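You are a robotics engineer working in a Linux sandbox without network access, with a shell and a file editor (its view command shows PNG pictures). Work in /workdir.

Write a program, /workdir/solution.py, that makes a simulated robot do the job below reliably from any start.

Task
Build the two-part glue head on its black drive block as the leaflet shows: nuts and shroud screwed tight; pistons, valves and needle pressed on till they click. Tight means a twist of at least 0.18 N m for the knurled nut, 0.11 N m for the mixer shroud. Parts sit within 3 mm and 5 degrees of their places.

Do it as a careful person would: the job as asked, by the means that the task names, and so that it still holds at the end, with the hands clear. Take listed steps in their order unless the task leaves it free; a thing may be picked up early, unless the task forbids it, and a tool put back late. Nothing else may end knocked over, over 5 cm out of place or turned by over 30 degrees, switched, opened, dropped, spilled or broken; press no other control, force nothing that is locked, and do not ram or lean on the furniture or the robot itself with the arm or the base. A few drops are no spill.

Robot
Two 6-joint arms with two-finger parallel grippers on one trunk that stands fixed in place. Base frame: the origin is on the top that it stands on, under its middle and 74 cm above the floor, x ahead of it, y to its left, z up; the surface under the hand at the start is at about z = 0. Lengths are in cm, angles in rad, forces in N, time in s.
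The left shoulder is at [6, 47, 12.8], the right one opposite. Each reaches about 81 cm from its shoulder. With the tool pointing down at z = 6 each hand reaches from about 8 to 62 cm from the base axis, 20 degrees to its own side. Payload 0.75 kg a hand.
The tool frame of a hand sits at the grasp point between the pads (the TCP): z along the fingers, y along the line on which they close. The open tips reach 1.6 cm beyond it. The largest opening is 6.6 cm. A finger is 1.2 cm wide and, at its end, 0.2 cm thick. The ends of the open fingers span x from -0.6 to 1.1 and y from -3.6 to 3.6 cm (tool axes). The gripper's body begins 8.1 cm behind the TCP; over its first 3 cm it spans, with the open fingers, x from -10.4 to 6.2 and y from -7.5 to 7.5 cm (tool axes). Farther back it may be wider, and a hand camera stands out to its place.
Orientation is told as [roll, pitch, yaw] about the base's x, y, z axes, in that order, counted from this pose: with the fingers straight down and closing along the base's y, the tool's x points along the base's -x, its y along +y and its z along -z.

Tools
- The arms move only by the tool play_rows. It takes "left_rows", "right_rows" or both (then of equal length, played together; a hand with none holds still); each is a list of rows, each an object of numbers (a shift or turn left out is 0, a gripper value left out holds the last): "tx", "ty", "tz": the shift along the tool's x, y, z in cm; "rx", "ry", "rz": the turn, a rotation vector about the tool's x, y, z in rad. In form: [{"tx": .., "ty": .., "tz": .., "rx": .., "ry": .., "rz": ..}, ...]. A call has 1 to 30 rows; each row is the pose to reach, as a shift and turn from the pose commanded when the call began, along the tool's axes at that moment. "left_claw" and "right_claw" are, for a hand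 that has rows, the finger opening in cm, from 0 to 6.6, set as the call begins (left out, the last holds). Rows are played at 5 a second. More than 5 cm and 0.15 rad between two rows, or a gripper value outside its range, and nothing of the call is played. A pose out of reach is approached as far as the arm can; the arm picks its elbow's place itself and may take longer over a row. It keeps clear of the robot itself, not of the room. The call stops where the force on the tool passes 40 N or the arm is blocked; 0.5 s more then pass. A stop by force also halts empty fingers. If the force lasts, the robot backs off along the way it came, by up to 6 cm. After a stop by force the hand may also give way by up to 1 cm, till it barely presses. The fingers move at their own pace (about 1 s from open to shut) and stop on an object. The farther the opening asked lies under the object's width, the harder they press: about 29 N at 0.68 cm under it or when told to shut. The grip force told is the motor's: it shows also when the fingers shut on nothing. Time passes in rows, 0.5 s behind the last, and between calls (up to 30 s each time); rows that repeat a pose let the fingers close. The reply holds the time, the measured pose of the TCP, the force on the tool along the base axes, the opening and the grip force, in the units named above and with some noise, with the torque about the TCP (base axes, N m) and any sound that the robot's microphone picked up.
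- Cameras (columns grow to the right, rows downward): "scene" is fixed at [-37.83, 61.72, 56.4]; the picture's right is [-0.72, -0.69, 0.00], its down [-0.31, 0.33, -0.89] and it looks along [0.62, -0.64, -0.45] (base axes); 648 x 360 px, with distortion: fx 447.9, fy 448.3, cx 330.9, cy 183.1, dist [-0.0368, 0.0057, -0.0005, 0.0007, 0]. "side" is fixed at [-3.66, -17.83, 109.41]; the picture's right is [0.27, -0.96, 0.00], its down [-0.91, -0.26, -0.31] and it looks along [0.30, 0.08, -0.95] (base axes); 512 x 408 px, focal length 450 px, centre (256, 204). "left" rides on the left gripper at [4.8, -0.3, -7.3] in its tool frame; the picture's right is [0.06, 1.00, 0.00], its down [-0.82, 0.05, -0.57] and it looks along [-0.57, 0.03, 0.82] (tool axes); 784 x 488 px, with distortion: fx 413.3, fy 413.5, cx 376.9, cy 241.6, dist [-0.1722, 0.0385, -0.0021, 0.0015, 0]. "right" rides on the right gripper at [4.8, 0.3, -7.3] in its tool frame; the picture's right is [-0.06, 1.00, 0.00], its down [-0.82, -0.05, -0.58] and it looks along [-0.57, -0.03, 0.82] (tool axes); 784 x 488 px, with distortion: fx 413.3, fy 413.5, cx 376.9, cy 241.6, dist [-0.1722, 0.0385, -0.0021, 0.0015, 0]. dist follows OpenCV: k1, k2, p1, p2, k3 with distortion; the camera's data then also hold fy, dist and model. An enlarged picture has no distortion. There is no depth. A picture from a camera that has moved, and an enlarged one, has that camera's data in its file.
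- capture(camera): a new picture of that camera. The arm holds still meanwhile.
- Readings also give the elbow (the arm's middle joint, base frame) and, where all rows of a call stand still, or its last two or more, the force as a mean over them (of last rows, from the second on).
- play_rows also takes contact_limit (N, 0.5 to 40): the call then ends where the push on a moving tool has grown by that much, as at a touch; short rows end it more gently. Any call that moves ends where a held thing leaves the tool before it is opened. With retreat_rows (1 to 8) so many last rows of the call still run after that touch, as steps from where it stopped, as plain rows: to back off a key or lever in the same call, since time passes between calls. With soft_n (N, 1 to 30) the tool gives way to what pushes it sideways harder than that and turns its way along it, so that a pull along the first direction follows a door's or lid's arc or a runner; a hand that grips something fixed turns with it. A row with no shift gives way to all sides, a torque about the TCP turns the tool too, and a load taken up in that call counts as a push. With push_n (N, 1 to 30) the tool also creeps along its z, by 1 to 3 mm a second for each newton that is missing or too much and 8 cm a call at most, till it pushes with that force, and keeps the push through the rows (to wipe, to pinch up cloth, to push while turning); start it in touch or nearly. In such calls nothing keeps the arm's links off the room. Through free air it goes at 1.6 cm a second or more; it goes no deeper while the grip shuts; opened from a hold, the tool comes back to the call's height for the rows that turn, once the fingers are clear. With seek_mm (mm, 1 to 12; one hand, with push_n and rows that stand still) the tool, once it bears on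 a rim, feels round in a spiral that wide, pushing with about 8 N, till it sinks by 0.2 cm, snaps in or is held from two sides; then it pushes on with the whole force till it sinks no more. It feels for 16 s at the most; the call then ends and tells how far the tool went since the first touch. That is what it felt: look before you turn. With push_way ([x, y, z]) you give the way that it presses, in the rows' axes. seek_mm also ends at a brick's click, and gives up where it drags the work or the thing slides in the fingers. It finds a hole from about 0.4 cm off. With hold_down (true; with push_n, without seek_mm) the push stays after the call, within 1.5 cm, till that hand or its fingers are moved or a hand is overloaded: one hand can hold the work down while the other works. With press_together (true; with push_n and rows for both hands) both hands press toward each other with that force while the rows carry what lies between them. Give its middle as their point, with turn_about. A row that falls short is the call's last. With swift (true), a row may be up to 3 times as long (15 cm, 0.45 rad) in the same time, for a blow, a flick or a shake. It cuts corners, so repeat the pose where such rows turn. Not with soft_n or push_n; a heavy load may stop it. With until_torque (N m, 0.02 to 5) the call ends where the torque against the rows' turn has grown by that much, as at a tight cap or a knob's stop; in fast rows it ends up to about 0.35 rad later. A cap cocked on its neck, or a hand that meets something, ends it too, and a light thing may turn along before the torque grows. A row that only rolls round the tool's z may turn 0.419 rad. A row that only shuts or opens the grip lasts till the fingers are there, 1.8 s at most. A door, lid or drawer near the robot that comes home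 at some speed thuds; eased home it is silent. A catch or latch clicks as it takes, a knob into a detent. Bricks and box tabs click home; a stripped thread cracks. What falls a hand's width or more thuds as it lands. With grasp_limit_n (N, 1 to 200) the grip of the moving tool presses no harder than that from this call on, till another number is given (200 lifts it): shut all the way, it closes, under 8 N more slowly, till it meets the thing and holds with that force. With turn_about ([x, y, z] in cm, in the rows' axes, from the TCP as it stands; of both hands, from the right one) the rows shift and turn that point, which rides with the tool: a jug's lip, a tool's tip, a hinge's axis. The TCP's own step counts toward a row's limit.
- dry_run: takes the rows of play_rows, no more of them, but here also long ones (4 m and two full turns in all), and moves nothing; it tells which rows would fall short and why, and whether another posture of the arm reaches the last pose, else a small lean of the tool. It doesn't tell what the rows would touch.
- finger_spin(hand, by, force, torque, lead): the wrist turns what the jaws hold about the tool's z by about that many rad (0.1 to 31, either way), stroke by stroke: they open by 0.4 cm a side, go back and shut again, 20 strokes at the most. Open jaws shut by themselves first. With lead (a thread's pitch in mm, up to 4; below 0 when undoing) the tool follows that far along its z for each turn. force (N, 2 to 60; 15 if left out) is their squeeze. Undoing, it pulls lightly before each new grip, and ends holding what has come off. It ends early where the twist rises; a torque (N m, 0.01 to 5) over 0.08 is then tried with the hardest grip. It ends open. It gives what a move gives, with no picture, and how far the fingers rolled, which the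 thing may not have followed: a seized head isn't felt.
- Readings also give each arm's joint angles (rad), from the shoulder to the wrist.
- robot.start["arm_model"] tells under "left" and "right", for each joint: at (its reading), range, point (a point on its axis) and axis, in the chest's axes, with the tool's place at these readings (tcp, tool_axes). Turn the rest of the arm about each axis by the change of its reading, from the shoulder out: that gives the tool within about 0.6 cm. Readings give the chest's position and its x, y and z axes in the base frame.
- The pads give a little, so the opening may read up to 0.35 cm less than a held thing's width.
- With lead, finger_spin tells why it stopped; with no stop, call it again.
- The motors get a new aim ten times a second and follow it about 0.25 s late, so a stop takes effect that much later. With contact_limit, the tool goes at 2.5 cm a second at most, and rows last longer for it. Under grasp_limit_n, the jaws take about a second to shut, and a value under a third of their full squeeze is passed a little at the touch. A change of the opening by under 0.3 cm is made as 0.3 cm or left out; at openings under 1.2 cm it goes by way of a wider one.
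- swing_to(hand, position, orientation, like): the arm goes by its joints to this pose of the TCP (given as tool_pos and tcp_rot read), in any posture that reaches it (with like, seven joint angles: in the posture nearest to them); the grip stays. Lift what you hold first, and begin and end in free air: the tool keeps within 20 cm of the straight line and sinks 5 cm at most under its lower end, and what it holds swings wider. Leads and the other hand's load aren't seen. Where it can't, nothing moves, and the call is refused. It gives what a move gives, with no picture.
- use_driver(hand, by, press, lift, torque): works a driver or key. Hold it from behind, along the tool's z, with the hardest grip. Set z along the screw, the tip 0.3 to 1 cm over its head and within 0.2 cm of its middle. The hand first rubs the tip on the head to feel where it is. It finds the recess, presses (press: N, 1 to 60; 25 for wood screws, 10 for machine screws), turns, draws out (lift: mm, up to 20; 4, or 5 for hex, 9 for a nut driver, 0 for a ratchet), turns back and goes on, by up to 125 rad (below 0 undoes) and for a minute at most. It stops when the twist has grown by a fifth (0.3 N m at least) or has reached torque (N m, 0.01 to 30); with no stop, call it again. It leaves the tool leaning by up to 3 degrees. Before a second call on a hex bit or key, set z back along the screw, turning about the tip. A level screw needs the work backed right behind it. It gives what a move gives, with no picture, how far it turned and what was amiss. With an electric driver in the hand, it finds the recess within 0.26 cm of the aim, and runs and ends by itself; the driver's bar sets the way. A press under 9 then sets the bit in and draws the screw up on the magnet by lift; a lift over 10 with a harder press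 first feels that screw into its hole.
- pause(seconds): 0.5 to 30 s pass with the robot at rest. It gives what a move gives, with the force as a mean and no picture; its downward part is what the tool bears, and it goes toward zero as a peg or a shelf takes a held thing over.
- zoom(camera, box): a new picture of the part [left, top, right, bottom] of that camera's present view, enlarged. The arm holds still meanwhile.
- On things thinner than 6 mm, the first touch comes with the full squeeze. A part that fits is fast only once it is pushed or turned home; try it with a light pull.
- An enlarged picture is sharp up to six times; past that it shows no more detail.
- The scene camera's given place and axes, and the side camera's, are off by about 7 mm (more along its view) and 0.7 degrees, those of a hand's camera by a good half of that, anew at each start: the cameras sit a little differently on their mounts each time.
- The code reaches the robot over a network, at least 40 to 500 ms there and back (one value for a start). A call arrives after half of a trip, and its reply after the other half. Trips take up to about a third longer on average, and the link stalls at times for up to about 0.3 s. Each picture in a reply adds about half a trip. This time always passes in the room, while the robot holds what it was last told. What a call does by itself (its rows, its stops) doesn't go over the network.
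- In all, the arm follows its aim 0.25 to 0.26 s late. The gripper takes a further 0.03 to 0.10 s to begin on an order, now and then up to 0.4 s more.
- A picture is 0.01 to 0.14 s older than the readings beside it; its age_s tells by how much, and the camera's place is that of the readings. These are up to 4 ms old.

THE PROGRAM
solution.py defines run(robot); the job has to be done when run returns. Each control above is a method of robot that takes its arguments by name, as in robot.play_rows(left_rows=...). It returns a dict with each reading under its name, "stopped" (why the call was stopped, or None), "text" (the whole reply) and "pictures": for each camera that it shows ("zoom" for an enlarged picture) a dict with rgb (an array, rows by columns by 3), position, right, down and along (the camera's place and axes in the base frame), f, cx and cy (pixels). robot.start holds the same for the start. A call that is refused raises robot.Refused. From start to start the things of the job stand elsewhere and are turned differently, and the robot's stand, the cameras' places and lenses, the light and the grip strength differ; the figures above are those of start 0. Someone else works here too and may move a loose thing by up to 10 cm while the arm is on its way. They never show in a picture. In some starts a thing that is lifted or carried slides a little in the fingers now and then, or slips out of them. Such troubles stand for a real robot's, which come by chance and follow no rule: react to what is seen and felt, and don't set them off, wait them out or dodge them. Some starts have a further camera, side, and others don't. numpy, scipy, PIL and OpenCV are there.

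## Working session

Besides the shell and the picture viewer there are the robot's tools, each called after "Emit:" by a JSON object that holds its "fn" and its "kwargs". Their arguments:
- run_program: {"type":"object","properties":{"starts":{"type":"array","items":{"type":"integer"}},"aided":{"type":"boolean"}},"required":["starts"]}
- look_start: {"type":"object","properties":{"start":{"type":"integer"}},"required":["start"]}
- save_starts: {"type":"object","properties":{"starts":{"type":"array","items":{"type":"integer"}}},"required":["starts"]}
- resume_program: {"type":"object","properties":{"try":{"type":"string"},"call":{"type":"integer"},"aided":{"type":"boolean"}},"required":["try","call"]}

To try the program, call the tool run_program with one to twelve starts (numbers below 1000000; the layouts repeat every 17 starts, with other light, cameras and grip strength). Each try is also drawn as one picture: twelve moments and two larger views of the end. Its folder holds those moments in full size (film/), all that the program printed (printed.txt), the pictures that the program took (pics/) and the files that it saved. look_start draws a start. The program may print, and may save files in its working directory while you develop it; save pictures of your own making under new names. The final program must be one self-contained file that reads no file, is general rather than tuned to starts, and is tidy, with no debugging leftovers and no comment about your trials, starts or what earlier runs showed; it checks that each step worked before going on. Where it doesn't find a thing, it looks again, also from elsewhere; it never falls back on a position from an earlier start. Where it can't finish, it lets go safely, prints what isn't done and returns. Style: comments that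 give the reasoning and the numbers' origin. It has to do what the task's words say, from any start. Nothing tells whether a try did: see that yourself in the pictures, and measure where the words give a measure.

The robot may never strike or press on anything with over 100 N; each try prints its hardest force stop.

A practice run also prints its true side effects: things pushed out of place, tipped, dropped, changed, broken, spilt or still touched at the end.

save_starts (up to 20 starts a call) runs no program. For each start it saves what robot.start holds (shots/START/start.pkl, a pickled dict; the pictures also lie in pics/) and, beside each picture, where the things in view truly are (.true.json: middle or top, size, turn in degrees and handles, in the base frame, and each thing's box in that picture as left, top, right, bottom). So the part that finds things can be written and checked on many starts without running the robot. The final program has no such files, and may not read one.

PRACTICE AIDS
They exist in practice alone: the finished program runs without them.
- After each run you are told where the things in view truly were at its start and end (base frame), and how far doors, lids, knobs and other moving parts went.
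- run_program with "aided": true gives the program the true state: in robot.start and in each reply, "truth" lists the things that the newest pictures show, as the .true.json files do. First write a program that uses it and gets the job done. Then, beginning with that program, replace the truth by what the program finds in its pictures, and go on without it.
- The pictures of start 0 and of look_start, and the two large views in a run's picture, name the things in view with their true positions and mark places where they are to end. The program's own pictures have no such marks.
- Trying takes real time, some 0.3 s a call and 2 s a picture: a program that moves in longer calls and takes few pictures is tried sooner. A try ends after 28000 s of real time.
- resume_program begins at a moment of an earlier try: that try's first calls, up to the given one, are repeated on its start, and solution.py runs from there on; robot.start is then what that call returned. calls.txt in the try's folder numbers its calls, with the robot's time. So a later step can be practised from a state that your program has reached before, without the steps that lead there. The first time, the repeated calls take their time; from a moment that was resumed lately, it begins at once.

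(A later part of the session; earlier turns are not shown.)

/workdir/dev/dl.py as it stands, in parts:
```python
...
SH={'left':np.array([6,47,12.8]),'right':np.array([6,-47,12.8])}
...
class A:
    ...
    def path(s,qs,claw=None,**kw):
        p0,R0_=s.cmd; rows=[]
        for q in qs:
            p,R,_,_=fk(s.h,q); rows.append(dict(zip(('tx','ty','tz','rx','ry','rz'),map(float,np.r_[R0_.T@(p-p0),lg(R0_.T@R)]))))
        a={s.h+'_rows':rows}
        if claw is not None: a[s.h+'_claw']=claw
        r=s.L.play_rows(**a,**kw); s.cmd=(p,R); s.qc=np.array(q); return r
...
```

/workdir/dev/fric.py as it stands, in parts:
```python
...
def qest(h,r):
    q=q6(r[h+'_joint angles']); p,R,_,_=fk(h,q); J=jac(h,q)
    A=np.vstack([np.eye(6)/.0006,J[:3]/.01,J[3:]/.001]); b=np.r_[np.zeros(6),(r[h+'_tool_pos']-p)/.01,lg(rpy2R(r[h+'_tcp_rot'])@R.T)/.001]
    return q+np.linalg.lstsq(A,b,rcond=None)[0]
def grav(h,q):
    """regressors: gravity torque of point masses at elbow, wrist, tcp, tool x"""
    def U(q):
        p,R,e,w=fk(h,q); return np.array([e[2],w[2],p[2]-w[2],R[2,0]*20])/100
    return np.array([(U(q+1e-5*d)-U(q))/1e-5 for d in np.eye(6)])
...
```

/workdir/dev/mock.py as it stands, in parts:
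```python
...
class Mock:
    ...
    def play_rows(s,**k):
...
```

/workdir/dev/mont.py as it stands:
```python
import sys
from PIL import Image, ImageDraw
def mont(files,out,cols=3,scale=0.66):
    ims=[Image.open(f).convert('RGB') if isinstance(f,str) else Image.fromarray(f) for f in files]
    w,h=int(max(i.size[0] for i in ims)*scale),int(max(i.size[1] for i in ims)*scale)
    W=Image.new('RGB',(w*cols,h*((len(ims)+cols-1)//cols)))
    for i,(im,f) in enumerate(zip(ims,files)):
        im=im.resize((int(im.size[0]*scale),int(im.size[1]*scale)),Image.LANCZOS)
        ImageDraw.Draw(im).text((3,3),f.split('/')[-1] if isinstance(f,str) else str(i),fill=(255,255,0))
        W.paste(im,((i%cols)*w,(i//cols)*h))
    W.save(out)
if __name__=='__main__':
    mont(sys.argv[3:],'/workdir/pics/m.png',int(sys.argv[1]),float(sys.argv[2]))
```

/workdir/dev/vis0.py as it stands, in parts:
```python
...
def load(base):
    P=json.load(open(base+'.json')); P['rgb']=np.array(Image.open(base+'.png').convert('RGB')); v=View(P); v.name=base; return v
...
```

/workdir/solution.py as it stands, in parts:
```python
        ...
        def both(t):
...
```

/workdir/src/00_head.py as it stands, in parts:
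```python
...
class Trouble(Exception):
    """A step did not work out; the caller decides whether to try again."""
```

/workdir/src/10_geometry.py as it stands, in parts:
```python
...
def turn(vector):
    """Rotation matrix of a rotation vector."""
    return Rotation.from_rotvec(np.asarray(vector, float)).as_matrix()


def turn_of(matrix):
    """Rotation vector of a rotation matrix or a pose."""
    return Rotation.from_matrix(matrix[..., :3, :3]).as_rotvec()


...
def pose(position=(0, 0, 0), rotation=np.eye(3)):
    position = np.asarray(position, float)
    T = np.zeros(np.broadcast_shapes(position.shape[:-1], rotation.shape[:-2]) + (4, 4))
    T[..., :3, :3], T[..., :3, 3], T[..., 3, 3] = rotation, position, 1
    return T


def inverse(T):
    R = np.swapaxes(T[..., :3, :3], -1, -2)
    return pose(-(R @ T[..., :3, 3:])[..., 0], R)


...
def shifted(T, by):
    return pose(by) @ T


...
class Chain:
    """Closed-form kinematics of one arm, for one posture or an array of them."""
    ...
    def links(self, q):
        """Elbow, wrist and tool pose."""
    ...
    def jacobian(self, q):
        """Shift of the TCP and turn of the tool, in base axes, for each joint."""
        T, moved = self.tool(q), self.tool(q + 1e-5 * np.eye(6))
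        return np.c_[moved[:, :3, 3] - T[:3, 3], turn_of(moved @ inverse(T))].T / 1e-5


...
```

```bash
cd /workdir; cat > dev/fric2.py <<'E'
import sys; sys.path.insert(0,'/workdir/dev')
from fric import *
np.set_printoptions(precision=1,suppress=True,linewidth=200)
for f in sorted(glob.glob('runs/017*/rec.pkl')):
  for h in SH:
    rec=[r for r in pickle.load(open(f,'rb')) if r[0]==h]
    Q=np.array([qest(h,r[4]) for r in rec]); C=np.array([r[3] for r in rec]); S=np.sign(C-np.array([r[2] for r in rec])); E=(C-Q)*1e3
    G=np.array([grav(h,q) for q in Q]); m=np.arange(len(Q))%4>0
    print(f[5:15],h,[r[5][:50] for r in rec if r[5]])
    for j in range(6):
        g=G[:,j]@[1.0,1.5,1.2,0]
        X=np.c_[S[:,j],S[:,j]*abs(g),np.ones(len(S)),g]; x=np.linalg.lstsq(X[m],E[m,j],rcond=1e-4)[0]; r=E[:,j]-X@x
        if j in(1,2,4) or h=='left': print('  ',j,x,'g %.2f..%.2f'%(g.min(),g.max()),'rms %.1f first %.1f'%(r[m].std(),r[~m].std()))
    if 'start1' in f and h=='left':
        for k in range(0,len(Q),4): print('g',(G[k+1]@[1,1.5,1.2,0])[1:3].round(2),'half',((E[k+1]+E[k+2])/2-E[k+3])*S[k+1]/2,'mid',((E[k+1]+E[k+2])/2+E[k+3])/2)
E
python3 dev/fric2.py
```

```text
017_start1 left []
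   0 [ 1.2  0.  -0.6  0. ] g 0.00..0.00 rms 2.3 first 3.0
   1 [ 7.1  4.7  0.1 22.9] g -1.11..-0.37 rms 2.7 first 1.9
   2 [ 11.2 -12.3  -8.9  -4.4] g -0.56..-0.34 rms 5.5 first 4.7
   3 [ 2.8  7.8  0.2 28.5] g -0.15..0.10 rms 2.1 first 2.5
   4 [ 3.6 -6.  -2.1 21.3] g -0.11..0.10 rms 2.7 first 3.7
   5 [1.8 0.  1.2 0. ] g 0.00..0.00 rms 3.5 first 4.1
g [-0.4 -0.5] half [1.2 9.  5.2 2.2 1.9 3.3] mid [-0.1 -8.5 -7.3  0.4 -4.4  3.2]
g [-0.4 -0.5] half [2.6 7.1 7.  3.2 2.6 1.3] mid [ -2.7 -12.2  -5.2   2.5  -2.3  -1.5]
g [-0.6 -0.5] half [ 2.7 13.   0.9  2.9  4.7  4.4] mid [ -3.9 -12.4  -8.3   1.4  -2.8  -4.7]
g [-0.7 -0.4] half [2.4 8.8 8.5 4.1 4.  3.6] mid [ -2.4 -15.4  -7.9  -2.    0.2  -0.8]
g [-0.7 -0.4] half [ 1.8 10.4  7.8  2.8  2.8  2.7] mid [  0.9 -13.7 -12.6   1.7   0.5   2.8]
g [-0.8 -0.4] half [ 1.7 11.1  9.8  2.5  1.1  2.2] mid [ -0.8 -15.9  -8.6  -0.2  -0.8  -1.2]
g [-1.  -0.5] half [ 0.8 12.2  2.4  3.8  5.4  3.6] mid [  0.5 -20.1 -10.8   2.7  -0.7   0.9]
g [-1.  -0.4] half [-0.1  9.9 -0.9  0.8  5.1  1.9] mid [ -2.4 -25.3   1.   -0.9  -6.3   1.9]
g [-1.1 -0.5] half [-0.5 10.1 10.1  4.9  5.3  0.9] mid [ -0.8 -28.6   4.7  -3.6  -7.3   5.8]
g [-0.6 -0.4] half [ 2.  10.1  6.7  3.9  3.   1.8] mid [ -2.2 -12.2  -8.    4.4  -1.4  -0.4]
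g [-0.9 -0.5] half [ 3.2 11.9  9.9  1.9  5.6  3.9] mid [  3.3 -20.   -7.2  -1.9  -2.5   4.7]
g [-0.5 -0.5] half [ 0.1  9.7  3.2  5.3  3.3 -1.4] mid [  1.8 -12.7  -9.3  -2.   -2.2   1.5]
017_start1 right []
   1 [-1.4 16.6 -3.2 17. ] g -1.11..-0.37 rms 3.0 first 4.1
   2 [ 8.2 -2.4 -4.3  7.1] g -0.56..-0.34 rms 6.1 first 4.8
   4 [ 3.4  7.7 -1.4 14.6] g -0.11..0.10 rms 3.7 first 3.7
017_start6 left []
   0 [ 1.4  0.  -0.8  0. ] g 0.00..0.00 rms 1.6 first 3.1
   1 [ 2.  12.5 -0.7 21.3] g -1.11..-0.37 rms 3.3 first 2.7
   2 [ 12.1 -12.6 -10.9  -9.1] g -0.56..-0.34 rms 5.0 first 3.6
   3 [ 3.7 -0.2 -0.3 26.5] g -0.15..0.10 rms 1.8 first 2.3
   4 [  4.6 -37.1  -1.   24.7] g -0.11..0.10 rms 3.0 first 4.1
   5 [1.1 0.  1.3 0. ] g 0.00..0.00 rms 3.0 first 4.6
017_start6 right []
   1 [ 3.5 11.7 -3.  18.7] g -1.11..-0.37 rms 3.2 first 3.6
   2 [ 11.9  -8.2 -10.5  -7.9] g -0.56..-0.34 rms 5.9 first 5.2
   4 [ 3.2  6.1 -1.3 27.7] g -0.11..0.10 rms 3.5 first 1.8
017_start7 left []
   0 [ 2.1  0.  -0.6  0. ] g 0.00..0.00 rms 2.0 first 1.8
   1 [ 1.2 14.1 -0.9 21.2] g -1.11..-0.37 rms 1.7 first 3.0
   2 [ 9.3 -5.7 -5.6  2.3] g -0.56..-0.34 rms 2.8 first 5.1
   3 [ 2.3 23.9  0.7 30.3] g -0.15..0.10 rms 2.3 first 2.9
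   4 [ 3.2  9.3 -1.6 15.6] g -0.11..0.10 rms 2.3 first 3.9
   5 [2.1 0.  0.5 0. ] g 0.00..0.00 rms 3.3 first 2.5
017_start7 right []
   1 [ 6.8  6.3  0.7 23.7] g -1.11..-0.37 rms 3.0 first 3.4
   2 [ 3.2  6.1 -7.3 -0.3] g -0.56..-0.34 rms 5.1 first 2.8
   4 [  5.6 -19.2  -1.3  31.5] g -0.11..0.10 rms 3.2 first 3.4
```

```bash
cd /workdir; cat > src/20_arm.py <<'E'
# ---------------------------------------------------------------- one arm

OPEN = 6.6
ROW_KEYS = ('tx', 'ty', 'tz', 'rx', 'ry', 'rz')
# N m per rad by which each joint gives way, as the force readings show it.
STIFFNESS = np.array([43., 265, 227, 78, 37, 10.4])


def gap(a, b):
    """Shift and turn, in base axes, from the pose b to the pose a."""
    return np.r_[a[:3, 3] - b[:3, 3], turn_of(a @ inverse(b))]


class Arm:
    """Moves one arm to true tool poses, in spite of its sag, friction and joint offsets."""

    def __init__(self, robot, side):
        self.robot, self.side, self.chain = robot, side, Chain(side)
        self.offsets = np.zeros(6)   # true joint angle minus the motor's reading
        self.slack = np.zeros(6)     # where each joint stands in its friction band, -1 to 1
        self.bias = np.zeros(6)      # lead of the commanded pose that the model doesn't explain
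        self.claw = OPEN
        self.read(robot.start)
        self.aim = self.aim_for(self.q)   # the commanded pose, to which rows are relative

    def read(self, reply):
        def value(name):
            return np.array(reply[f'{self.side}_{name}'], float)
        q = np.delete(value('joint angles'), 2)   # the third reading is no joint of this arm
        told = pose(value('tool_pos'), Rotation.from_euler('xyz', value('tcp_rot')).as_matrix() @ TOOL_DOWN)
        # The angles come in steps of 1.5 mrad, the position to 0.1 mm: use both.
        weight = np.repeat([100., 1000.], 3)
        self.q = q + np.linalg.lstsq(np.r_[self.chain.jacobian(q) * weight[:, None], np.eye(6) * 1600],
                                     np.r_[gap(told, self.chain.tool(q)) * weight, np.zeros(6)], rcond=None)[0]
        self.opening, self.force, self.torque = float(value('opening')), value('contact_force'), value('torque')
        self.reply = reply

    def tool(self, q=None):
        """The true tool pose, now or at the motor angles q."""
        return self.chain.tool((self.q if q is None else q) + self.offsets)

    def solve(self, T):
        return self.chain.solve(T) - self.offsets

    def drag(self, q):
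        """Each joint's sag, and half the width of its friction band.

        Measured by moving to and fro in free air: the sag goes with the moment of the arm's weight,
        and so does the shoulder's friction.
        """
        elbow, wrist, T = self.chain.links(q + np.r_[np.zeros((1, 6)), 1e-4 * np.eye(6)])
        height = elbow[:, 2] + .3 * wrist[:, 2] + 1.2 * T[:, 2, 3]
        moment = (height[1:] - height[0]) / 1e-2
        return .021 * moment, np.array([1.6, 3 + 11 * abs(moment[1]), 6.5, 3.2, 3.6, 1.8]) / 1000

    def aim_for(self, q, slack=0.):
        """The pose to command so that the motors come to the angles q."""
        sag, friction = self.drag(q)
        T = self.chain.tool(q + sag + slack * friction)
        return pose(T[:3, 3] + self.bias[:3], turn(self.bias[3:]) @ T[:3, :3])

    def play(self, aims, claw=None, **options):
        """Plays commanded poses as rows, 30 to a call.  Tells whether all of them were played."""
        rows, last = [], self.aim
        for aim in aims:   # rows may be 5 cm and 0.15 rad long
            step = gap(aim, last)
            count = int(max(np.linalg.norm(step[:3]) / 4.8, np.linalg.norm(step[3:]) / .145)) + 1
            rows += [pose(last[:3, 3] + step[:3] * k / count, turn(step[3:] * k / count) @ last[:3, :3])
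                     for k in range(1, count + 1)]
            last = aim
        for part in np.array_split(np.array(rows), -(-len(rows) // 30)):
            steps = inverse(self.aim) @ part
            arguments = {f'{self.side}_rows': [dict(zip(ROW_KEYS, map(float, row)))
                                               for row in np.c_[steps[:, :3, 3], turn_of(steps)]]}
            if claw is not None:
                self.claw = arguments[f'{self.side}_claw'] = float(np.clip(claw, 0, OPEN))
            self.read(self.robot.play_rows(**arguments, **options))
            self.aim, claw = part[-1], None
            if self.reply.get('stopped') or 'out of reach' in self.reply['text']:
                self.rebase()
                return False
        return True

    def rebase(self):
        """After a stop the robot commands the pose at which it has come to rest."""
        self.slack, self.bias = np.zeros(6), np.zeros(6)
        self.aim = self.aim_for(self.q)

    def follow(self, postures, pace=3.5, claw=None, free=True, **options):
        """Moves along a joint path in rows of about `pace` cm.  Tells whether it got to the end.

        The aim leads each joint by its sag and friction.  In free air, what is then left between
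        aim and reading is kept as the bias for the next move.
        """
        aims, slack, q = [], self.slack, self.q
        for goal in postures:
            fine = np.linspace(q, goal, 9)
            T = self.chain.tool(fine)
            step = inverse(T[:-1]) @ T[1:]
            count = int(8 * max(np.linalg.norm(step[:, :3, 3], axis=1).max() / pace,
                                np.linalg.norm(turn_of(step), axis=1).max() / .125,
                                np.abs(fine[1] - fine[0]).max() / .16)) + 1
            for row in np.linspace(q, goal, count + 1)[1:]:
                slack = np.clip(slack + (goal - q) / count / .0012, -1, 1)
                aims.append(self.aim_for(row, slack))
            q = goal
        if not self.play(aims, claw, **options):
            return False
        self.slack = slack
        if free:
            self.bias += gap(self.aim, self.aim_for(self.q, slack))
        return True

    def line(self, goal, step=1.):
        """Postures along the straight line from the present tool pose to the goal."""
        T = self.tool()
        way = gap(goal, T)
        share = np.linspace(0, 1, int(max(np.linalg.norm(way[:3]) / step, np.linalg.norm(way[3:]) / .1)) + 2)[1:, None]
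        postures = self.solve(pose(T[:3, 3] + share * way[:3], turn(share * way[3:]) @ T[:3, :3]))
        if np.isnan(postures).any() or np.abs(np.diff(np.r_[[self.q], postures], axis=0)).max() > 1:
            raise Trouble('a straight move leaves the reach of the arm')
        return postures

    def slide(self, goal, pace=1.5, claw=None, **options):
        """Moves the tool straight to the goal through free air."""
        if not self.follow(self.line(goal, pace * .95), pace, claw, **options):
            raise Trouble('the hand met something')

    def miss(self, goal, point):
        """How far a point of the tool, and its turn, are from where the goal has them."""
        return gap(goal @ pose(point), self.tool() @ pose(point))

    def nudge(self, goal, point, way):
        """One small correction that puts sideways accuracy first.

        Turning a big joint round means crossing its whole friction band, which spoils more than it
        mends; so those only go on the way they last went, and the others make up for them.
        """
        J = self.chain.jacobian(self.q + self.offsets)
        J[:3] += np.cross(J[3:].T, self.tool()[:3, :3] @ point).T
        weight = np.diag([0, 0, 0, 150., 150, 150])
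        weight[:3, :3] = 50 * np.eye(3) - 42 * np.outer(way, way)
        one_way = np.sign(self.slack) * [0, 1, 1, 0, 1, 0]
        step = lsq_linear(np.r_[weight @ J, np.eye(6) * 60], np.r_[weight @ self.miss(goal, point), np.zeros(6)],
                          (np.where(one_way > 0, 0, -np.inf), np.where(one_way < 0, 0, np.inf))).x
        if not self.follow([self.q + step] * 2):
            raise Trouble('the hand met something')

    def creep(self, goal, within, point=np.zeros(3), way=-Z, **options):
        """Arrives at the goal along `way`, in ever smaller steps that each mend the last one's error."""
        if self.miss(goal, point)[:3] @ way > 1.1:
            self.slide(shifted(goal, -.7 * way), **options)
        for left in (.35, .12, .04, 0, 0):
            miss = self.miss(goal, point)[:3]
            along = miss @ way
            if np.linalg.norm(miss - along * way) < within and along < .1 + within:
                break
            self.nudge(shifted(goal, -min(left, max(along - .1, 0)) * way), point, way)

    def pushing(self, force, q, point=np.zeros(3)):
        """The pose to command so that a point of the tool, held at the posture q, exerts a force."""
        load = np.r_[force, np.cross(self.tool(q)[:3, :3] @ point, force)]
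        bend = self.chain.jacobian(q).T @ load / 100 / STIFFNESS
        return self.aim_for(q + bend, np.clip(bend / .01, -1, 1))

    def ramp(self, aim, rows):
        """Commanded poses that lead evenly from the present one to another."""
        way = gap(aim, self.aim)
        return [pose(self.aim[:3, 3] + way[:3] * k / rows, turn(way[3:] * k / rows) @ self.aim[:3, :3])
                for k in range(1, rows + 1)]

    def press(self, force, point=np.zeros(3), rows=4):
        """Pushes with about this force from where the tool stands."""
        aim = self.pushing(force, self.q, point)
        return self.play(self.ramp(aim, rows) + [aim])

    def relax(self):
        """Takes the strain out of the arm, so that it doesn't jump when the fingers open."""
        self.slack = np.zeros(6)
        self.play(self.ramp(self.aim_for(self.q), 2))

    def grip(self, claw, rows=1, **options):
        self.play([self.aim] * rows, claw, **options)
E
python3 - <<'E'
import pickle,numpy as np
np.set_printoptions(precision=2,suppress=True,linewidth=200)
b=pickle.load(open('/workdir/dev/ba.pkl','rb'))
print(type(b),len(b))
for x in b:
    if isinstance(x,dict):
        for k,v in list(x.items())[:14]: print(k,str(v)[:260].replace('\n',''))
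        print('--')
E
sed -n 1,45p dev/ba.py | cut -c1-260
```

```text
<class 'tuple'> 5
block {'px': np.float64(4.258678485842816), 'py': np.float64(9.465867133338772), 'pz': np.float64(0.93219451559551), 'pc': np.float64(0.2892825151610567), 'kx': np.float64(2.493970546513666), 'ky': np.float64(7.597767354166254), 'kz': np.float64(3.361393490862476), 
resin {'R': np.float64(1.7979245865532465), 'H': np.float64(4.98407943274977), 'c': np.float64(0.06010358516626925), 'z0': np.float64(0.6976661865708674), 'z1': np.float64(0.6938798041278987), 'z2': np.float64(4.379642000600723), 'z3': np.float64(4.379641608318883),
hard {'R': np.float64(1.3939251388451024), 'H': np.float64(5.007467889370709), 'c': np.float64(0.06801548073230076), 'z0': np.float64(0.7398097518870016), 'z1': np.float64(0.7389796735380403), 'z2': np.float64(4.4095313562615805), 'z3': np.float64(4.409528979620797
lp {'R': np.float64(1.361045023422276), 'H': np.float64(1.810793052434862), 'c': np.float64(0.2279644204560481), 'c0': np.float64(0.4009340644914272), 'z0': np.float64(0.3634307822414706), 'z1': np.float64(0.36342424035319537), 'z2': np.float64(1.153224025017889)
sp {'R': np.float64(0.9600191688916507), 'H': np.float64(1.8040466038868013), 'c': np.float64(0.1723897004408945), 'c0': np.float64(0.04951747766156123), 'z0': np.float64(0.38535585055901933), 'z1': np.float64(0.5912212799061539), 'z2': np.float64(1.1859648482590
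nut {'r': np.float64(0.7353546206643636), 'z': np.float64(0.8763170881058192), 'R': np.float64(1.2489402898154245), 'H': np.float64(2.0608789371652754), 'ri': np.float64(0.32150721603315957)}
valve {'r': np.float64(0.6810840473681007), 'R': np.float64(0.7513182732411636), 'H': np.float64(2.8378976982112403), 'z': np.float64(1.83177027310287), 'c': np.float64(0.05295230567215049), 'c0': np.float64(0.07255140459813317), 'z0': np.float64(0.42173302450437566
shroud {'R': np.float64(1.3423455841850653), 'r': np.float64(1.056456099990807), 'z': np.float64(2.397260856826921), 'H': np.float64(5.5872841485404265), 'rb': np.float64(1.1448264373110568), 'ri': np.float64(0.6096080595828155)}
mixer {'R': np.float64(0.862949627849225), 'r': np.float64(0.5223118448540471), 't': np.float64(0.2710696412465411), 'z0': np.float64(1.0197611391759507), 'z1': np.float64(1.6603555355994968), 'z2': np.float64(5.8120332758601485), 'z3': np.float64(5.800004342469781)
needle {'R': np.float64(0.5988144801238094), 'r': np.float64(0.19627608460473278), 't': np.float64(-2.5946585153983928e-05), 'z0': np.float64(1.291268312320508), 'z1': np.float64(1.740911813684463), 'H': np.float64(2.6711843844902066)}
manifold {'b': np.float64(0.526093063577638), 'x': np.float64(1.9917696381185526), 'y': np.float64(7.557558684072982), 'h': np.float64(2.4733440928375265), 'ch': np.float64(0.08006453974663072), 'R': np.float64(1.2796864265744075), 'z0': np.float64(4.230021986093605), 
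peg {'x': np.float64(2.799071538321868), 'y': np.float64(8.520490670065902), 'h': np.float64(0.740924529442307)}
--
runs/005_start1/pics/003_left [[[ 66 107  98]  [ 69 107  98]  [ 66 105  95]  ...  [133 131 128]  [ 66  65  61]  [ 51  52  49]] [[ 67 106  98]  [ 65 105  96]  [ 65 104  96]  ...  [ 73  73  70]  [ 51  52  48]  [ 52  54  51]] [[ 67 107  99]  [ 65 105  98]  [ 65 106  97]  ..
runs/005_start1/pics/007_left [[[ 62  66  73]  [ 66  68  79]  [ 84  86  99]  ...  [ 66 114 105]  [ 65 112 104]  [ 63 111 103]] [[ 62  65  75]  [ 59  62  74]  [ 64  67  79]  ...  [ 68 115 107]  [ 66 114 105]  [ 65 113 105]] [[ 69  71  81]  [ 68  71  81]  [ 64  67  79]  ..
runs/005_start1/pics/010_left [[[ 74 128 117]  [ 70 125 115]  [ 69 122 113]  ...  [ 58 115 107]  [ 57 114 106]  [ 59 116 106]] [[ 74 130 118]  [ 71 127 116]  [ 72 125 116]  ...  [ 62 118 110]  [ 61 116 108]  [ 62 117 109]] [[ 74 129 119]  [ 74 129 118]  [ 73 128 118]  ..
runs/005_start1/pics/014_left [[[ 75 129 118]  [ 80 134 124]  [ 80 134 124]  ...  [ 64 133 123]  [ 64 133 123]  [ 63 130 121]] [[ 79 133 122]  [ 81 135 125]  [ 82 135 126]  ...  [ 65 131 122]  [ 64 131 121]  [ 64 131 122]] [[ 77 130 121]  [ 79 132 123]  [ 81 134 126]  ..
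runs/005_start1/pics/017_left [[[ 82 137 127]  [ 84 137 127]  [ 81 135 124]  ...  [ 65  90 127]  [ 61  75 100]  [ 63  69  81]] [[ 84 138 127]  [ 83 136 125]  [ 82 135 125]  ...  [ 68  94 132]  [ 63  80 105]  [ 59  69  78]] [[ 86 140 130]  [ 83 137 126]  [ 83 136 127]  ..
runs/005_start1/pics/021_left [[[ 54 103  96]  [ 55 103  96]  [ 54 103  95]  ...  [ 60 116 107]  [ 55 114 104]  [ 58 117 107]] [[ 53 103  95]  [ 54 102  96]  [ 56 105  98]  ...  [ 60 118 109]  [ 59 119 109]  [ 60 119 107]] [[ 55 102  96]  [ 53 101  94]  [ 56 104  96]  ..
runs/005_start1/pics/024_left [[[ 66 123 115]  [ 64 121 111]  [ 64 121 114]  ...  [ 64 125 114]  [ 63 123 114]  [ 64 124 114]] [[ 63 123 113]  [ 62 120 110]  [ 65 123 115]  ...  [ 65 124 113]  [ 63 123 112]  [ 62 122 111]] [[ 66 125 116]  [ 63 121 111]  [ 63 122 114]  ..
runs/005_start1/pics/028_left [[[ 75 118 108]  [ 74 115 107]  [ 73 115 108]  ...  [ 61  90  84]  [ 61  89  82]  [ 61  88  83]] [[ 79 118 112]  [ 75 116 109]  [ 74 114 107]  ...  [ 64  91  85]  [ 62  90  82]  [ 60  88  82]] [[ 75 116 111]  [ 74 114 108]  [ 75 114 107]  ..
runs/005_start1/pics/031_left [[[ 73 123 113]  [ 72 123 114]  [ 73 122 114]  ...  [ 75 123 114]  [ 75 124 115]  [ 74 125 116]] [[ 72 123 114]  [ 67 120 110]  [ 68 120 110]  ...  [ 76 125 115]  [ 75 125 115]  [ 73 123 114]] [[ 70 122 113]  [ 64 118 107]  [ 66 119 109]  ..
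runs/005_start1/pics/035_left [[[ 78 132 122]  [ 80 135 124]  [ 79 136 124]  ...  [253 253 252]  [253 255 254]  [255 255 255]] [[ 77 131 122]  [ 76 130 121]  [ 78 132 122]  ...  [255 255 254]  [255 255 255]  [254 255 255]] [[ 76 131 120]  [ 76 130 121]  [ 78 132 123]  ..
runs/005_start1/pics/040_right [[[48 87 81]  [47 86 80]  [47 86 80]  ...  [51 92 85]  [50 91 84]  [53 94 86]] [[49 87 83]  [48 86 81]  [48 85 80]  ...  [51 93 86]  [50 92 85]  [52 94 86]] [[48 86 81]  [48 86 80]  [48 86 80]  ...  [51 92 86]  [50 92 86]  [52 94 87]] .
runs/005_start1/pics/044_right [[[ 60 113 104]  [ 61 111 105]  [ 62 113 106]  ...  [ 44  43  44]  [ 43  43  44]  [ 43  42  44]] [[ 59 111 103]  [ 59 110 103]  [ 61 112 104]  ...  [ 42  42  43]  [ 42  43  43]  [ 43  44  43]] [[ 59 111 104]  [ 59 110 103]  [ 60 111 103]  ..
runs/005_start1/pics/047_right [[[ 63 120 111]  [ 65 122 113]  [ 62 119 111]  ...  [ 71 116 109]  [ 71 117 109]  [ 71 116 108]] [[ 63 119 111]  [ 65 121 113]  [ 63 120 112]  ...  [ 69 115 108]  [ 70 115 108]  [ 70 116 109]] [[ 63 120 112]  [ 63 120 112]  [ 62 119 111]  ..
runs/005_start1/pics/051_right [[[ 78 126 120]  [ 81 128 121]  [ 83 128 122]  ...  [ 71 122 115]  [ 71 122 114]  [ 72 122 114]] [[ 80 127 122]  [ 81 128 122]  [ 82 128 122]  ...  [ 71 122 115]  [ 71 122 114]  [ 73 123 115]] [[ 79 128 121]  [ 80 128 122]  [ 81 128 122]  ..
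--
import sys,glob,pickle; sys.path.insert(0,'/workdir/dev')
from vis0 import *
from dl import *
import kin1, blockfit
from mont import mont
np.set_printoptions(precision=3,suppress=True,linewidth=160)
def lathe_model(prof,crease=(),rings=(),top=()):
    def f(c):
        E=[lathe_edges(prof,c,crease=crease)]
        for r,z in rings:
            P,T,ok=ring_edges(np.array([0,0,z]),r,c,32); E.append((P,T,((c-P)[:,:2]*P[:,:2]).sum(1)>0.2*r*np.linalg.norm(c)))
        for r,z in top:
            P,T,ok=ring_edges(np.array([0,0,z]),r,c,20); E.append((P,T,ok if z>.1 else ~ok))
        return cat(E)
    return f,lambda c,P:lathe_hides(prof,c,P)
def m_block(d):
    def hide(c,P):
        o=box_hides(d['kx'],d['ky'],0,d['kz'],c,P)
        for p,xy,_ in blockfit.block(d,c)[3]: o|=lathe_hides(p,c,P,xy)
        return o
    return (lambda c:blockfit.block(d,c)[:3]),hide
def m_barrel(d):
    R,H,c=d['R'],d['H'],d['c']
    return lathe_model([(R-c,0),(R,c),(R,H-c),(R-c,H)],(2,),[(R,d['z0']),(R,d['z1']),(R,d['z2']),(R,d['z3'])],[(d['ri'],H)])
def m_piston(d):
    R,H,c=d['R'],d['H'],d['c']
    return lathe_model([(R-d['c0'],0),(R,d['c0']),(R,H-c),(R-c,H)],(2,),[(R,d['z0']),(R,d['z1']),(R,d['z2']),(R,d['z3'])])
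def m_nut(d): return lathe_model([(d['r'],0),(d['r'],d['z']),(d['R'],d['z']),(d['R'],d['H'])],(3,),(),[(d['ri'],d['H'])])
def m_valve(d):
    r,R,H=d['r'],d['R'],d['H']
    return lathe_model([(r-d['c0'],0),(r,d['c0']),(r,d['z']),(R,d['z']),(R,H-d['c']),(R-d['c'],H)],(3,),[(r,d['z0']),(r,d['z1']),(r,d['z2']),(r,d['z3'])],[(d['ri'],H)])
def m_shroud(d): return lathe_model([(d['R'],0),(d['R'],d['z']),(d['r'],d['z']),(d['r'],d['H'])],(0,1,3),(),[(d['rb'],0),(d['ri'],d['H'])])
def m_mixer(d): return lathe_model([(d['R'],0),(d['R'],d['z0']),(d['r'],d['z1']),(d['r'],d['z2']),(d['t'],d['z3']),(d['t'],d['H']-d['c']),(d['t']-d['c'],d['H'])],(1,5))
def m_needle(d): return lathe_model([(d['R'],0),(d['R'],d['z0']),(d['r'],d['z1']),(d['t'],d['z1']),(d['t'],d['H'])],(0,))
def m_manifold(d):
    prof=[(d['R'],d['h']),(d['R'],d['z0']),(d['r'],d['z0']),(d['r'],d['z1']),(d['t'],d['z1']),(d['t'],d['H']-d['c']),(d['t']-d['c'],d['H'])]
    def f(c):
        E=[lathe_edges(prof,c,crease=(1,3)),box_edges(d['x'],d['y'],d['b'],d['h'],d['ch'],c,True)]
        for g in(1,-1):
            E+=[square_edges([-d['lx'],g*d['ly'],d['h']],[d['lh'],0,0],[0,d['lh'],0],c),square_edges([-d['x'],g*d['sy'],d['sz']],[0,0,d['sh']],[0,d['sh'],0],c),
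                ring_edges(np.array([0,g*d['vy'],d['h']]),d['vr'],c,24),ring_edges(np.array([0,g*d['ty'],d['h']-.1]),d['tr'],c,16)]
        return cat(E)
    return f,lambda c,P:lathe_hides(prof,c,P)|box_hides(d['x'],d['y'],d['b'],d['h'],c,P)
def m_peg(d):
    def f(c): return box_edges(d['x'],d['y'],0,d['h'],.1,c,False)
```

```bash
cd /workdir; sed -n 46,70p dev/ba.py | cut -c1-330 | grep -n "valve\|shroud\|needle" ; python3 - <<'E'
import pickle,numpy as np,sys
sys.path.insert(0,'dev')
np.set_printoptions(precision=2,suppress=True,linewidth=200)
b=pickle.load(open('/workdir/dev/ba.pkl','rb'))
for x in b:
    if isinstance(x,list):
        for o in x[:20]: print(str(o)[:330].replace('\n','').replace('  ',''))
        print('--')
E
```

```text
8: 'valve':(m_valve,dict(r=.7,R=.75,H=2.9,z=1.9,c=.06,c0=.15,z0=.28,z1=.44,z2=.74,z3=.9,ri=.3)),
9: 'shroud':(m_shroud,dict(R=1.4,r=1.05,z=2.4,H=5.6,rb=1.1,ri=.6)),
11: 'needle':(m_needle,dict(R=.6,r=.15,t=.05,z0=1.3,z1=1.8,H=2.7)),
18:  ['valve',*lying([37.5,-28,.73],0,88,2.9)],['valve',*lying([9,2,.73],0,88,2.9)],['shroud',*lying([21.8,-13.3,1.35],0,95,5.6)],['needle',*lying([39.3,9,.6],0,90,2.7)]]
(array([[ 1., -0.03,0.05], [ 0., -0.81, -0.58], [ 0.06,0.58, -0.81]]), array([24.33, 12.06, 23.05]))
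(array([[ 0.89,0.4 ,0.24], [ 0.46, -0.81, -0.37], [ 0.05,0.43, -0.9 ]]), array([20.06,7.94, 26.73]))
(array([[ 0.55,0.8 ,0.23], [ 0.84, -0.54, -0.12], [ 0.03,0.26, -0.97]]), array([20.53,1.62, 24.01]))
(array([[-0.02,0.99,0.15], [ 1.,0.02,0.04], [ 0.04,0.15, -0.99]]), array([22.06, -1.07, 23.09]))
(array([[ 0.81, -0.55, -0.2 ], [-0.58, -0.74, -0.33], [ 0.03,0.38, -0.93]]), array([29.74,6.04, 24.24]))
(array([[ 0.93,0.16,0.32], [ 0.35, -0.49, -0.8 ], [ 0.03,0.86, -0.51]]), array([17.78, 16.52, 16.62]))
(array([[ 1., -0.05,0.03], [ 0.01, -0.4 , -0.92], [ 0.05,0.92, -0.4 ]]), array([24.43, 17.77, 13.51]))
(array([[ 0.79,0.34,0.5 ], [ 0.61, -0.47, -0.64], [ 0.01,0.82, -0.58]]), array([15.56, 10.63, 16.19]))
(array([[ 0.34, -0.84, -0.42], [-0.94, -0.29, -0.18], [ 0.03,0.45, -0.89]]), array([33.44,2.54, 22.64]))
(array([[ 0.96,0.2 ,0.2 ], [ 0.28, -0.79, -0.55], [ 0.05,0.58, -0.81]]), array([19.88, 16.57, 30.88]))
(array([[-1.,0.06,0.04], [ 0.07,0.82,0.57], [ 0.01,0.57, -0.82]]), array([ 24.18, -12.47,23.12]))
(array([[-0.86,0.46,0.22], [ 0.51,0.79,0.34], [-0.02,0.4 , -0.91]]), array([20.05, -8.01, 27.02]))
(array([[-0.51,0.84,0.2 ], [ 0.86,0.5 ,0.08], [-0.03,0.22, -0.98]]), array([21.06, -1.61, 24.42]))
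(array([[ 0.07,0.99,0.11], [ 1., -0.06, -0.07], [-0.06,0.11, -0.99]]), array([22.87,1.06, 23.68]))
(array([[-0.85, -0.48, -0.21], [-0.53,0.78,0.33], [ 0.01,0.39, -0.92]]), array([29.59, -6.77, 24.25]))
(array([[-0.91,0.24,0.34], [ 0.42,0.48,0.77], [ 0.02,0.84, -0.54]]), array([ 17.69, -16.9 ,16.76]))
(array([[-1.,0.06,0.05], [ 0.07,0.39,0.92], [ 0.03,0.92, -0.39]]), array([ 24.29, -18.19,13.61]))
(array([[-0.74,0.42,0.52], [ 0.67,0.44,0.6 ], [ 0.02,0.79, -0.61]]), array([ 15.56, -10.84,16.14]))
(array([[-0.4 , -0.8 , -0.45], [-0.92,0.35,0.2 ], [ 0.,0.49, -0.87]]), array([33.54, -3.54, 22.35]))
(array([[-0.94,0.28,0.19], [ 0.34,0.77,0.54], [ 0.,0.57, -0.82]]), array([ 19.61, -16.67,31.12]))
--
('runs/005_start1/pics/003_left', 'left', {'stopped': None, 'text': 'taken', 'clock': 2.7, 'left_tool_pos': [24.84, 8.01, 16.12], 'left_tcp_rot': [-0.005, 0.019, -1.569], 'left_contact_force': [-4.1, 8.4, -1.7], 'left_torque': [0.12, -0.06, -0.01], 'left_opening': 6.6, 'left_grip_force': 0.2, 'left_joint angles': [1.122, 0.278, 
('runs/005_start1/pics/007_left', 'left', {'stopped': None, 'text': 'taken', 'clock': 5.4, 'left_tool_pos': [22.17, 5.7, 19.22], 'left_tcp_rot': [0.002, 0.216, -1.101], 'left_contact_force': [-3.4, 8.5, -4.2], 'left_torque': [-0.15, -0.19, 0.01], 'left_opening': 6.6, 'left_grip_force': 0.0, 'left_joint angles': [1.189, 0.459, 0.
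('runs/005_start1/pics/010_left', 'left', {'stopped': None, 'text': 'taken', 'clock': 8.1, 'left_tool_pos': [22.89, 1.47, 16.23], 'left_tcp_rot': [0.011, 0.412, -0.597], 'left_contact_force': [-8.1, 15.8, -4.6], 'left_torque': [-0.13, -0.18, 0.06], 'left_opening': 6.6, 'left_grip_force': 0.1, 'left_joint angles': [1.134, 0.81, 0
('runs/005_start1/pics/014_left', 'left', {'stopped': None, 'text': 'taken', 'clock': 10.7, 'left_tool_pos': [23.73, 0.01, 15.23], 'left_tcp_rot': [0.043, 0.515, 0.016], 'left_contact_force': [11.5, -19.4, 2.8], 'left_torque': [0.23, -0.02, -0.07], 'left_opening': 6.6, 'left_grip_force': 0.0, 'left_joint angles': [1.047, 0.773, 
('runs/005_start1/pics/017_left', 'left', {'stopped': None, 'text': 'taken', 'clock': 14.6, 'left_tool_pos': [28.26, 4.33, 16.32], 'left_tcp_rot': [-0.04, 0.215, -2.203], 'left_contact_force': [6.9, -16.3, 2.7], 'left_torque': [0.15, 0.19, 0.04], 'left_opening': 6.6, 'left_grip_force': 0.1, 'left_joint angles': [1.159, 0.555, 0.
('runs/005_start1/pics/021_left', 'left', {'stopped': None, 'text': 'taken', 'clock': 18.0, 'left_tool_pos': [20.87, 10.66, 11.91], 'left_tcp_rot': [-0.002, -0.37, -1.201], 'left_contact_force': [3.3, -8.6, -1.0], 'left_torque': [0.25, 0.01, 0.0], 'left_opening': 6.6, 'left_grip_force': 0.1, 'left_joint angles': [1.178, -0.04, 0
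('runs/005_start1/pics/024_left', 'left', {'stopped': None, 'text': 'taken', 'clock': 20.9, 'left_tool_pos': [24.9, 10.5, 10.03], 'left_tcp_rot': [-0.003, -0.537, -1.569], 'left_contact_force': [0.0, -0.4, 4.2], 'left_torque': [0.14, 0.03, -0.13], 'left_opening': 6.6, 'left_grip_force': 0.1, 'left_joint angles': [0.946, 0.024, 0
('runs/005_start1/pics/028_left', 'left', {'stopped': None, 'text': 'taken', 'clock': 24.2, 'left_tool_pos': [20.29, 6.22, 10.9], 'left_tcp_rot': [0.002, -0.283, -0.902], 'left_contact_force': [-1.8, 6.4, -1.7], 'left_torque': [-0.23, 0.04, 0.0], 'left_opening': 6.6, 'left_grip_force': 0.1, 'left_joint angles': [1.283, 0.148, 0.
('runs/005_start1/pics/031_left', 'left', {'stopped': None, 'text': 'taken', 'clock': 28.0, 'left_tool_pos': [30.21, 2.04, 14.96], 'left_tcp_rot': [-0.021, 0.098, -2.799], 'left_contact_force': [-6.7, 11.9, -3.7], 'left_torque': [-0.14, -0.17, 0.01], 'left_opening': 6.6, 'left_grip_force': 0.1, 'left_joint angles': [1.117, 0.571
('runs/005_start1/pics/035_left', 'left', {'stopped': None, 'text': 'taken', 'clock': 31.3, 'left_tool_pos': [21.57, 12.78, 23.97], 'left_tcp_rot': [0.0, 0.028, -1.299], 'left_contact_force': [3.4, -5.8, 0.0], 'left_torque': [-0.19, -0.13, 0.0], 'left_opening': 6.6, 'left_grip_force': 0.1, 'left_joint angles': [1.147, 0.075, 0.0
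('runs/005_start1/pics/040_right', 'right', {'stopped': None, 'text': 'taken', 'clock': 36.8, 'left_tool_pos': [30.25, 44.87, 29.57], 'left_tcp_rot': [0.0, 0.016, -0.007], 'left_contact_force': [6.1, -1.0, 3.4], 'left_torque': [-0.06, -0.18, -0.01], 'left_opening': 6.6, 'left_grip_force': 0.1, 'left_joint angles': [0.086, -0.347
('runs/005_start1/pics/044_right', 'right', {'stopped': None, 'text': 'taken', 'clock': 39.5, 'left_tool_pos': [30.2, 44.89, 29.55], 'left_tcp_rot': [0.0, 0.016, -0.007], 'left_contact_force': [4.6, -1.3, 2.1], 'left_torque': [-0.03, -0.16, -0.02], 'left_opening': 6.6, 'left_grip_force': 0.1, 'left_joint angles': [0.086, -0.349,
('runs/005_start1/pics/047_right', 'right', {'stopped': None, 'text': 'taken', 'clock': 42.2, 'left_tool_pos': [30.18, 44.9, 29.55], 'left_tcp_rot': [0.0, 0.017, -0.007], 'left_contact_force': [5.1, -1.2, 1.8], 'left_torque': [-0.02, -0.18, -0.02], 'left_opening': 6.6, 'left_grip_force': 0.0, 'left_joint angles': [0.086, -0.349,
('runs/005_start1/pics/051_right', 'right', {'stopped': None, 'text': 'taken', 'clock': 44.8, 'left_tool_pos': [30.16, 44.9, 29.55], 'left_tcp_rot': [0.0, 0.017, -0.007], 'left_contact_force': [3.5, -0.1, 1.4], 'left_torque': [-0.05, -0.14, -0.03], 'left_opening': 6.6, 'left_grip_force': 0.1, 'left_joint angles': [0.086, -0.349,
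('runs/005_start1/pics/054_right', 'right', {'stopped': None, 'text': 'taken', 'clock': 48.7, 'left_tool_pos': [30.15, 44.91, 29.56], 'left_tcp_rot': [0.0, 0.017, -0.005], 'left_contact_force': [3.3, -0.9, 0.5], 'left_torque': [-0.03, -0.11, -0.04], 'left_opening': 6.6, 'left_grip_force': 0.1, 'left_joint angles': [0.086, -0.351
('runs/005_start1/pics/058_right', 'right', {'stopped': None, 'text': 'taken', 'clock': 52.0, 'left_tool_pos': [30.14, 44.92, 29.56], 'left_tcp_rot': [0.0, 0.017, -0.005], 'left_contact_force': [2.9, -1.2, 1.3], 'left_torque': [-0.03, -0.07, 0.01], 'left_opening': 6.6, 'left_grip_force': 0.0, 'left_joint angles': [0.086, -0.351,
('runs/005_start1/pics/061_right', 'right', {'stopped': None, 'text': 'taken', 'clock': 55.0, 'left_tool_pos': [30.12, 44.92, 29.57], 'left_tcp_rot': [0.0, 0.017, -0.005], 'left_contact_force': [3.0, -0.5, 0.7], 'left_torque': [-0.03, -0.05, -0.03], 'left_opening': 6.6, 'left_grip_force': 0.1, 'left_joint angles': [0.086, -0.351
('runs/005_start1/pics/065_right', 'right', {'stopped': None, 'text': 'taken', 'clock': 58.3, 'left_tool_pos': [30.11, 44.93, 29.58], 'left_tcp_rot': [0.0, 0.017, -0.005], 'left_contact_force': [2.7, 0.0, 1.5], 'left_torque': [-0.05, -0.04, -0.02], 'left_opening': 6.6, 'left_grip_force': 0.0, 'left_joint angles': [0.086, -0.353,
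('runs/005_start1/pics/068_right', 'right', {'stopped': None, 'text': 'taken', 'clock': 62.1, 'left_tool_pos': [30.06, 44.93, 29.59], 'left_tcp_rot': [0.0, 0.017, -0.005], 'left_contact_force': [1.5, -0.6, 0.4], 'left_torque': [-0.02, -0.06, -0.05], 'left_opening': 6.6, 'left_grip_force': 0.3, 'left_joint angles': [0.086, -0.353
('runs/005_start1/pics/072_right', 'right', {'stopped': None, 'text': 'taken', 'clock': 65.4, 'left_tool_pos': [30.05, 44.93, 29.6], 'left_tcp_rot': [0.0, 0.017, -0.005], 'left_contact_force': [2.1, -0.5, 0.4], 'left_torque': [-0.02, -0.01, 0.0], 'left_opening': 6.6, 'left_grip_force': 0.1, 'left_joint angles': [0.086, -0.353, 0
--
['block', array([[ 1., -0.,0.], [ 0.,1.,0.], [-0., -0.,1.]]), array([24.51,7.,0.])]
['resin', array([[ 1.,0., -0.], [-0.,1., -0.], [ 0.,0.,1.]]), array([24.29, 27.09, -0.])]
['hard', array([[ 1., -0.,0.], [ 0.,1., -0.], [-0.,0.,1.]]), array([27.6 , -9.91, -0.])]
['manifold', array([[ 0.88,0.48,0.], [-0.48,0.88,0.], [-0., -0.,1.]]), array([36.11, 24.61, -0.])]
['mixer', array([[ 1.,0., -0.], [-0.,1.,0.], [ 0., -0.,1.]]), array([16.36,0.7 ,0.])]
['lp', array([[ 1.,0., -0.], [-0.,1., -0.], [ 0.,0.,1.]]), array([37.29,3.19,0.])]
['sp', array([[ 1.,0.,0.], [-0.,1.,0.], [-0., -0.,1.]]), array([ 21.5 , -24.28, 0.])]
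['nut', array([[ 1.,0.,0.], [-0.,1.,0.], [-0., -0.,1.]]), array([13.52, 18.4 ,0.])]
['nut', array([[ 1., -0.,0.], [ 0.,1., -0.], [-0.,0.,1.]]), array([ 13.3 , -29.01,-0.])]
['peg', array([[ 1.,0.,0.], [-0.,1.,0.], [-0., -0.,1.]]), array([ 35.01, -14.5 ,-0.])]
['valve', array([[-0.01, -0.82, -0.57], [ 0.01, -0.57,0.82], [-1.,0.,0.01]]), array([ 38.32, -29.16, 0.71])]
['valve', array([[-0.01,0.97, -0.23], [-0.04, -0.23, -0.97], [-1.,0.,0.04]]), array([9.35, 3.38, 0.67])]
['shroud', array([[ 0.07, -0.65, -0.76], [-0.06, -0.76,0.64], [-1.,0., -0.09]]), array([ 23.91, -15.11, 1.61])]
['needle', array([[ 0.07, -0.02,1.], [ 0.,1.,0.02], [-1.,0.,0.07]]), array([37.97,8.98,0.52])]
--
```

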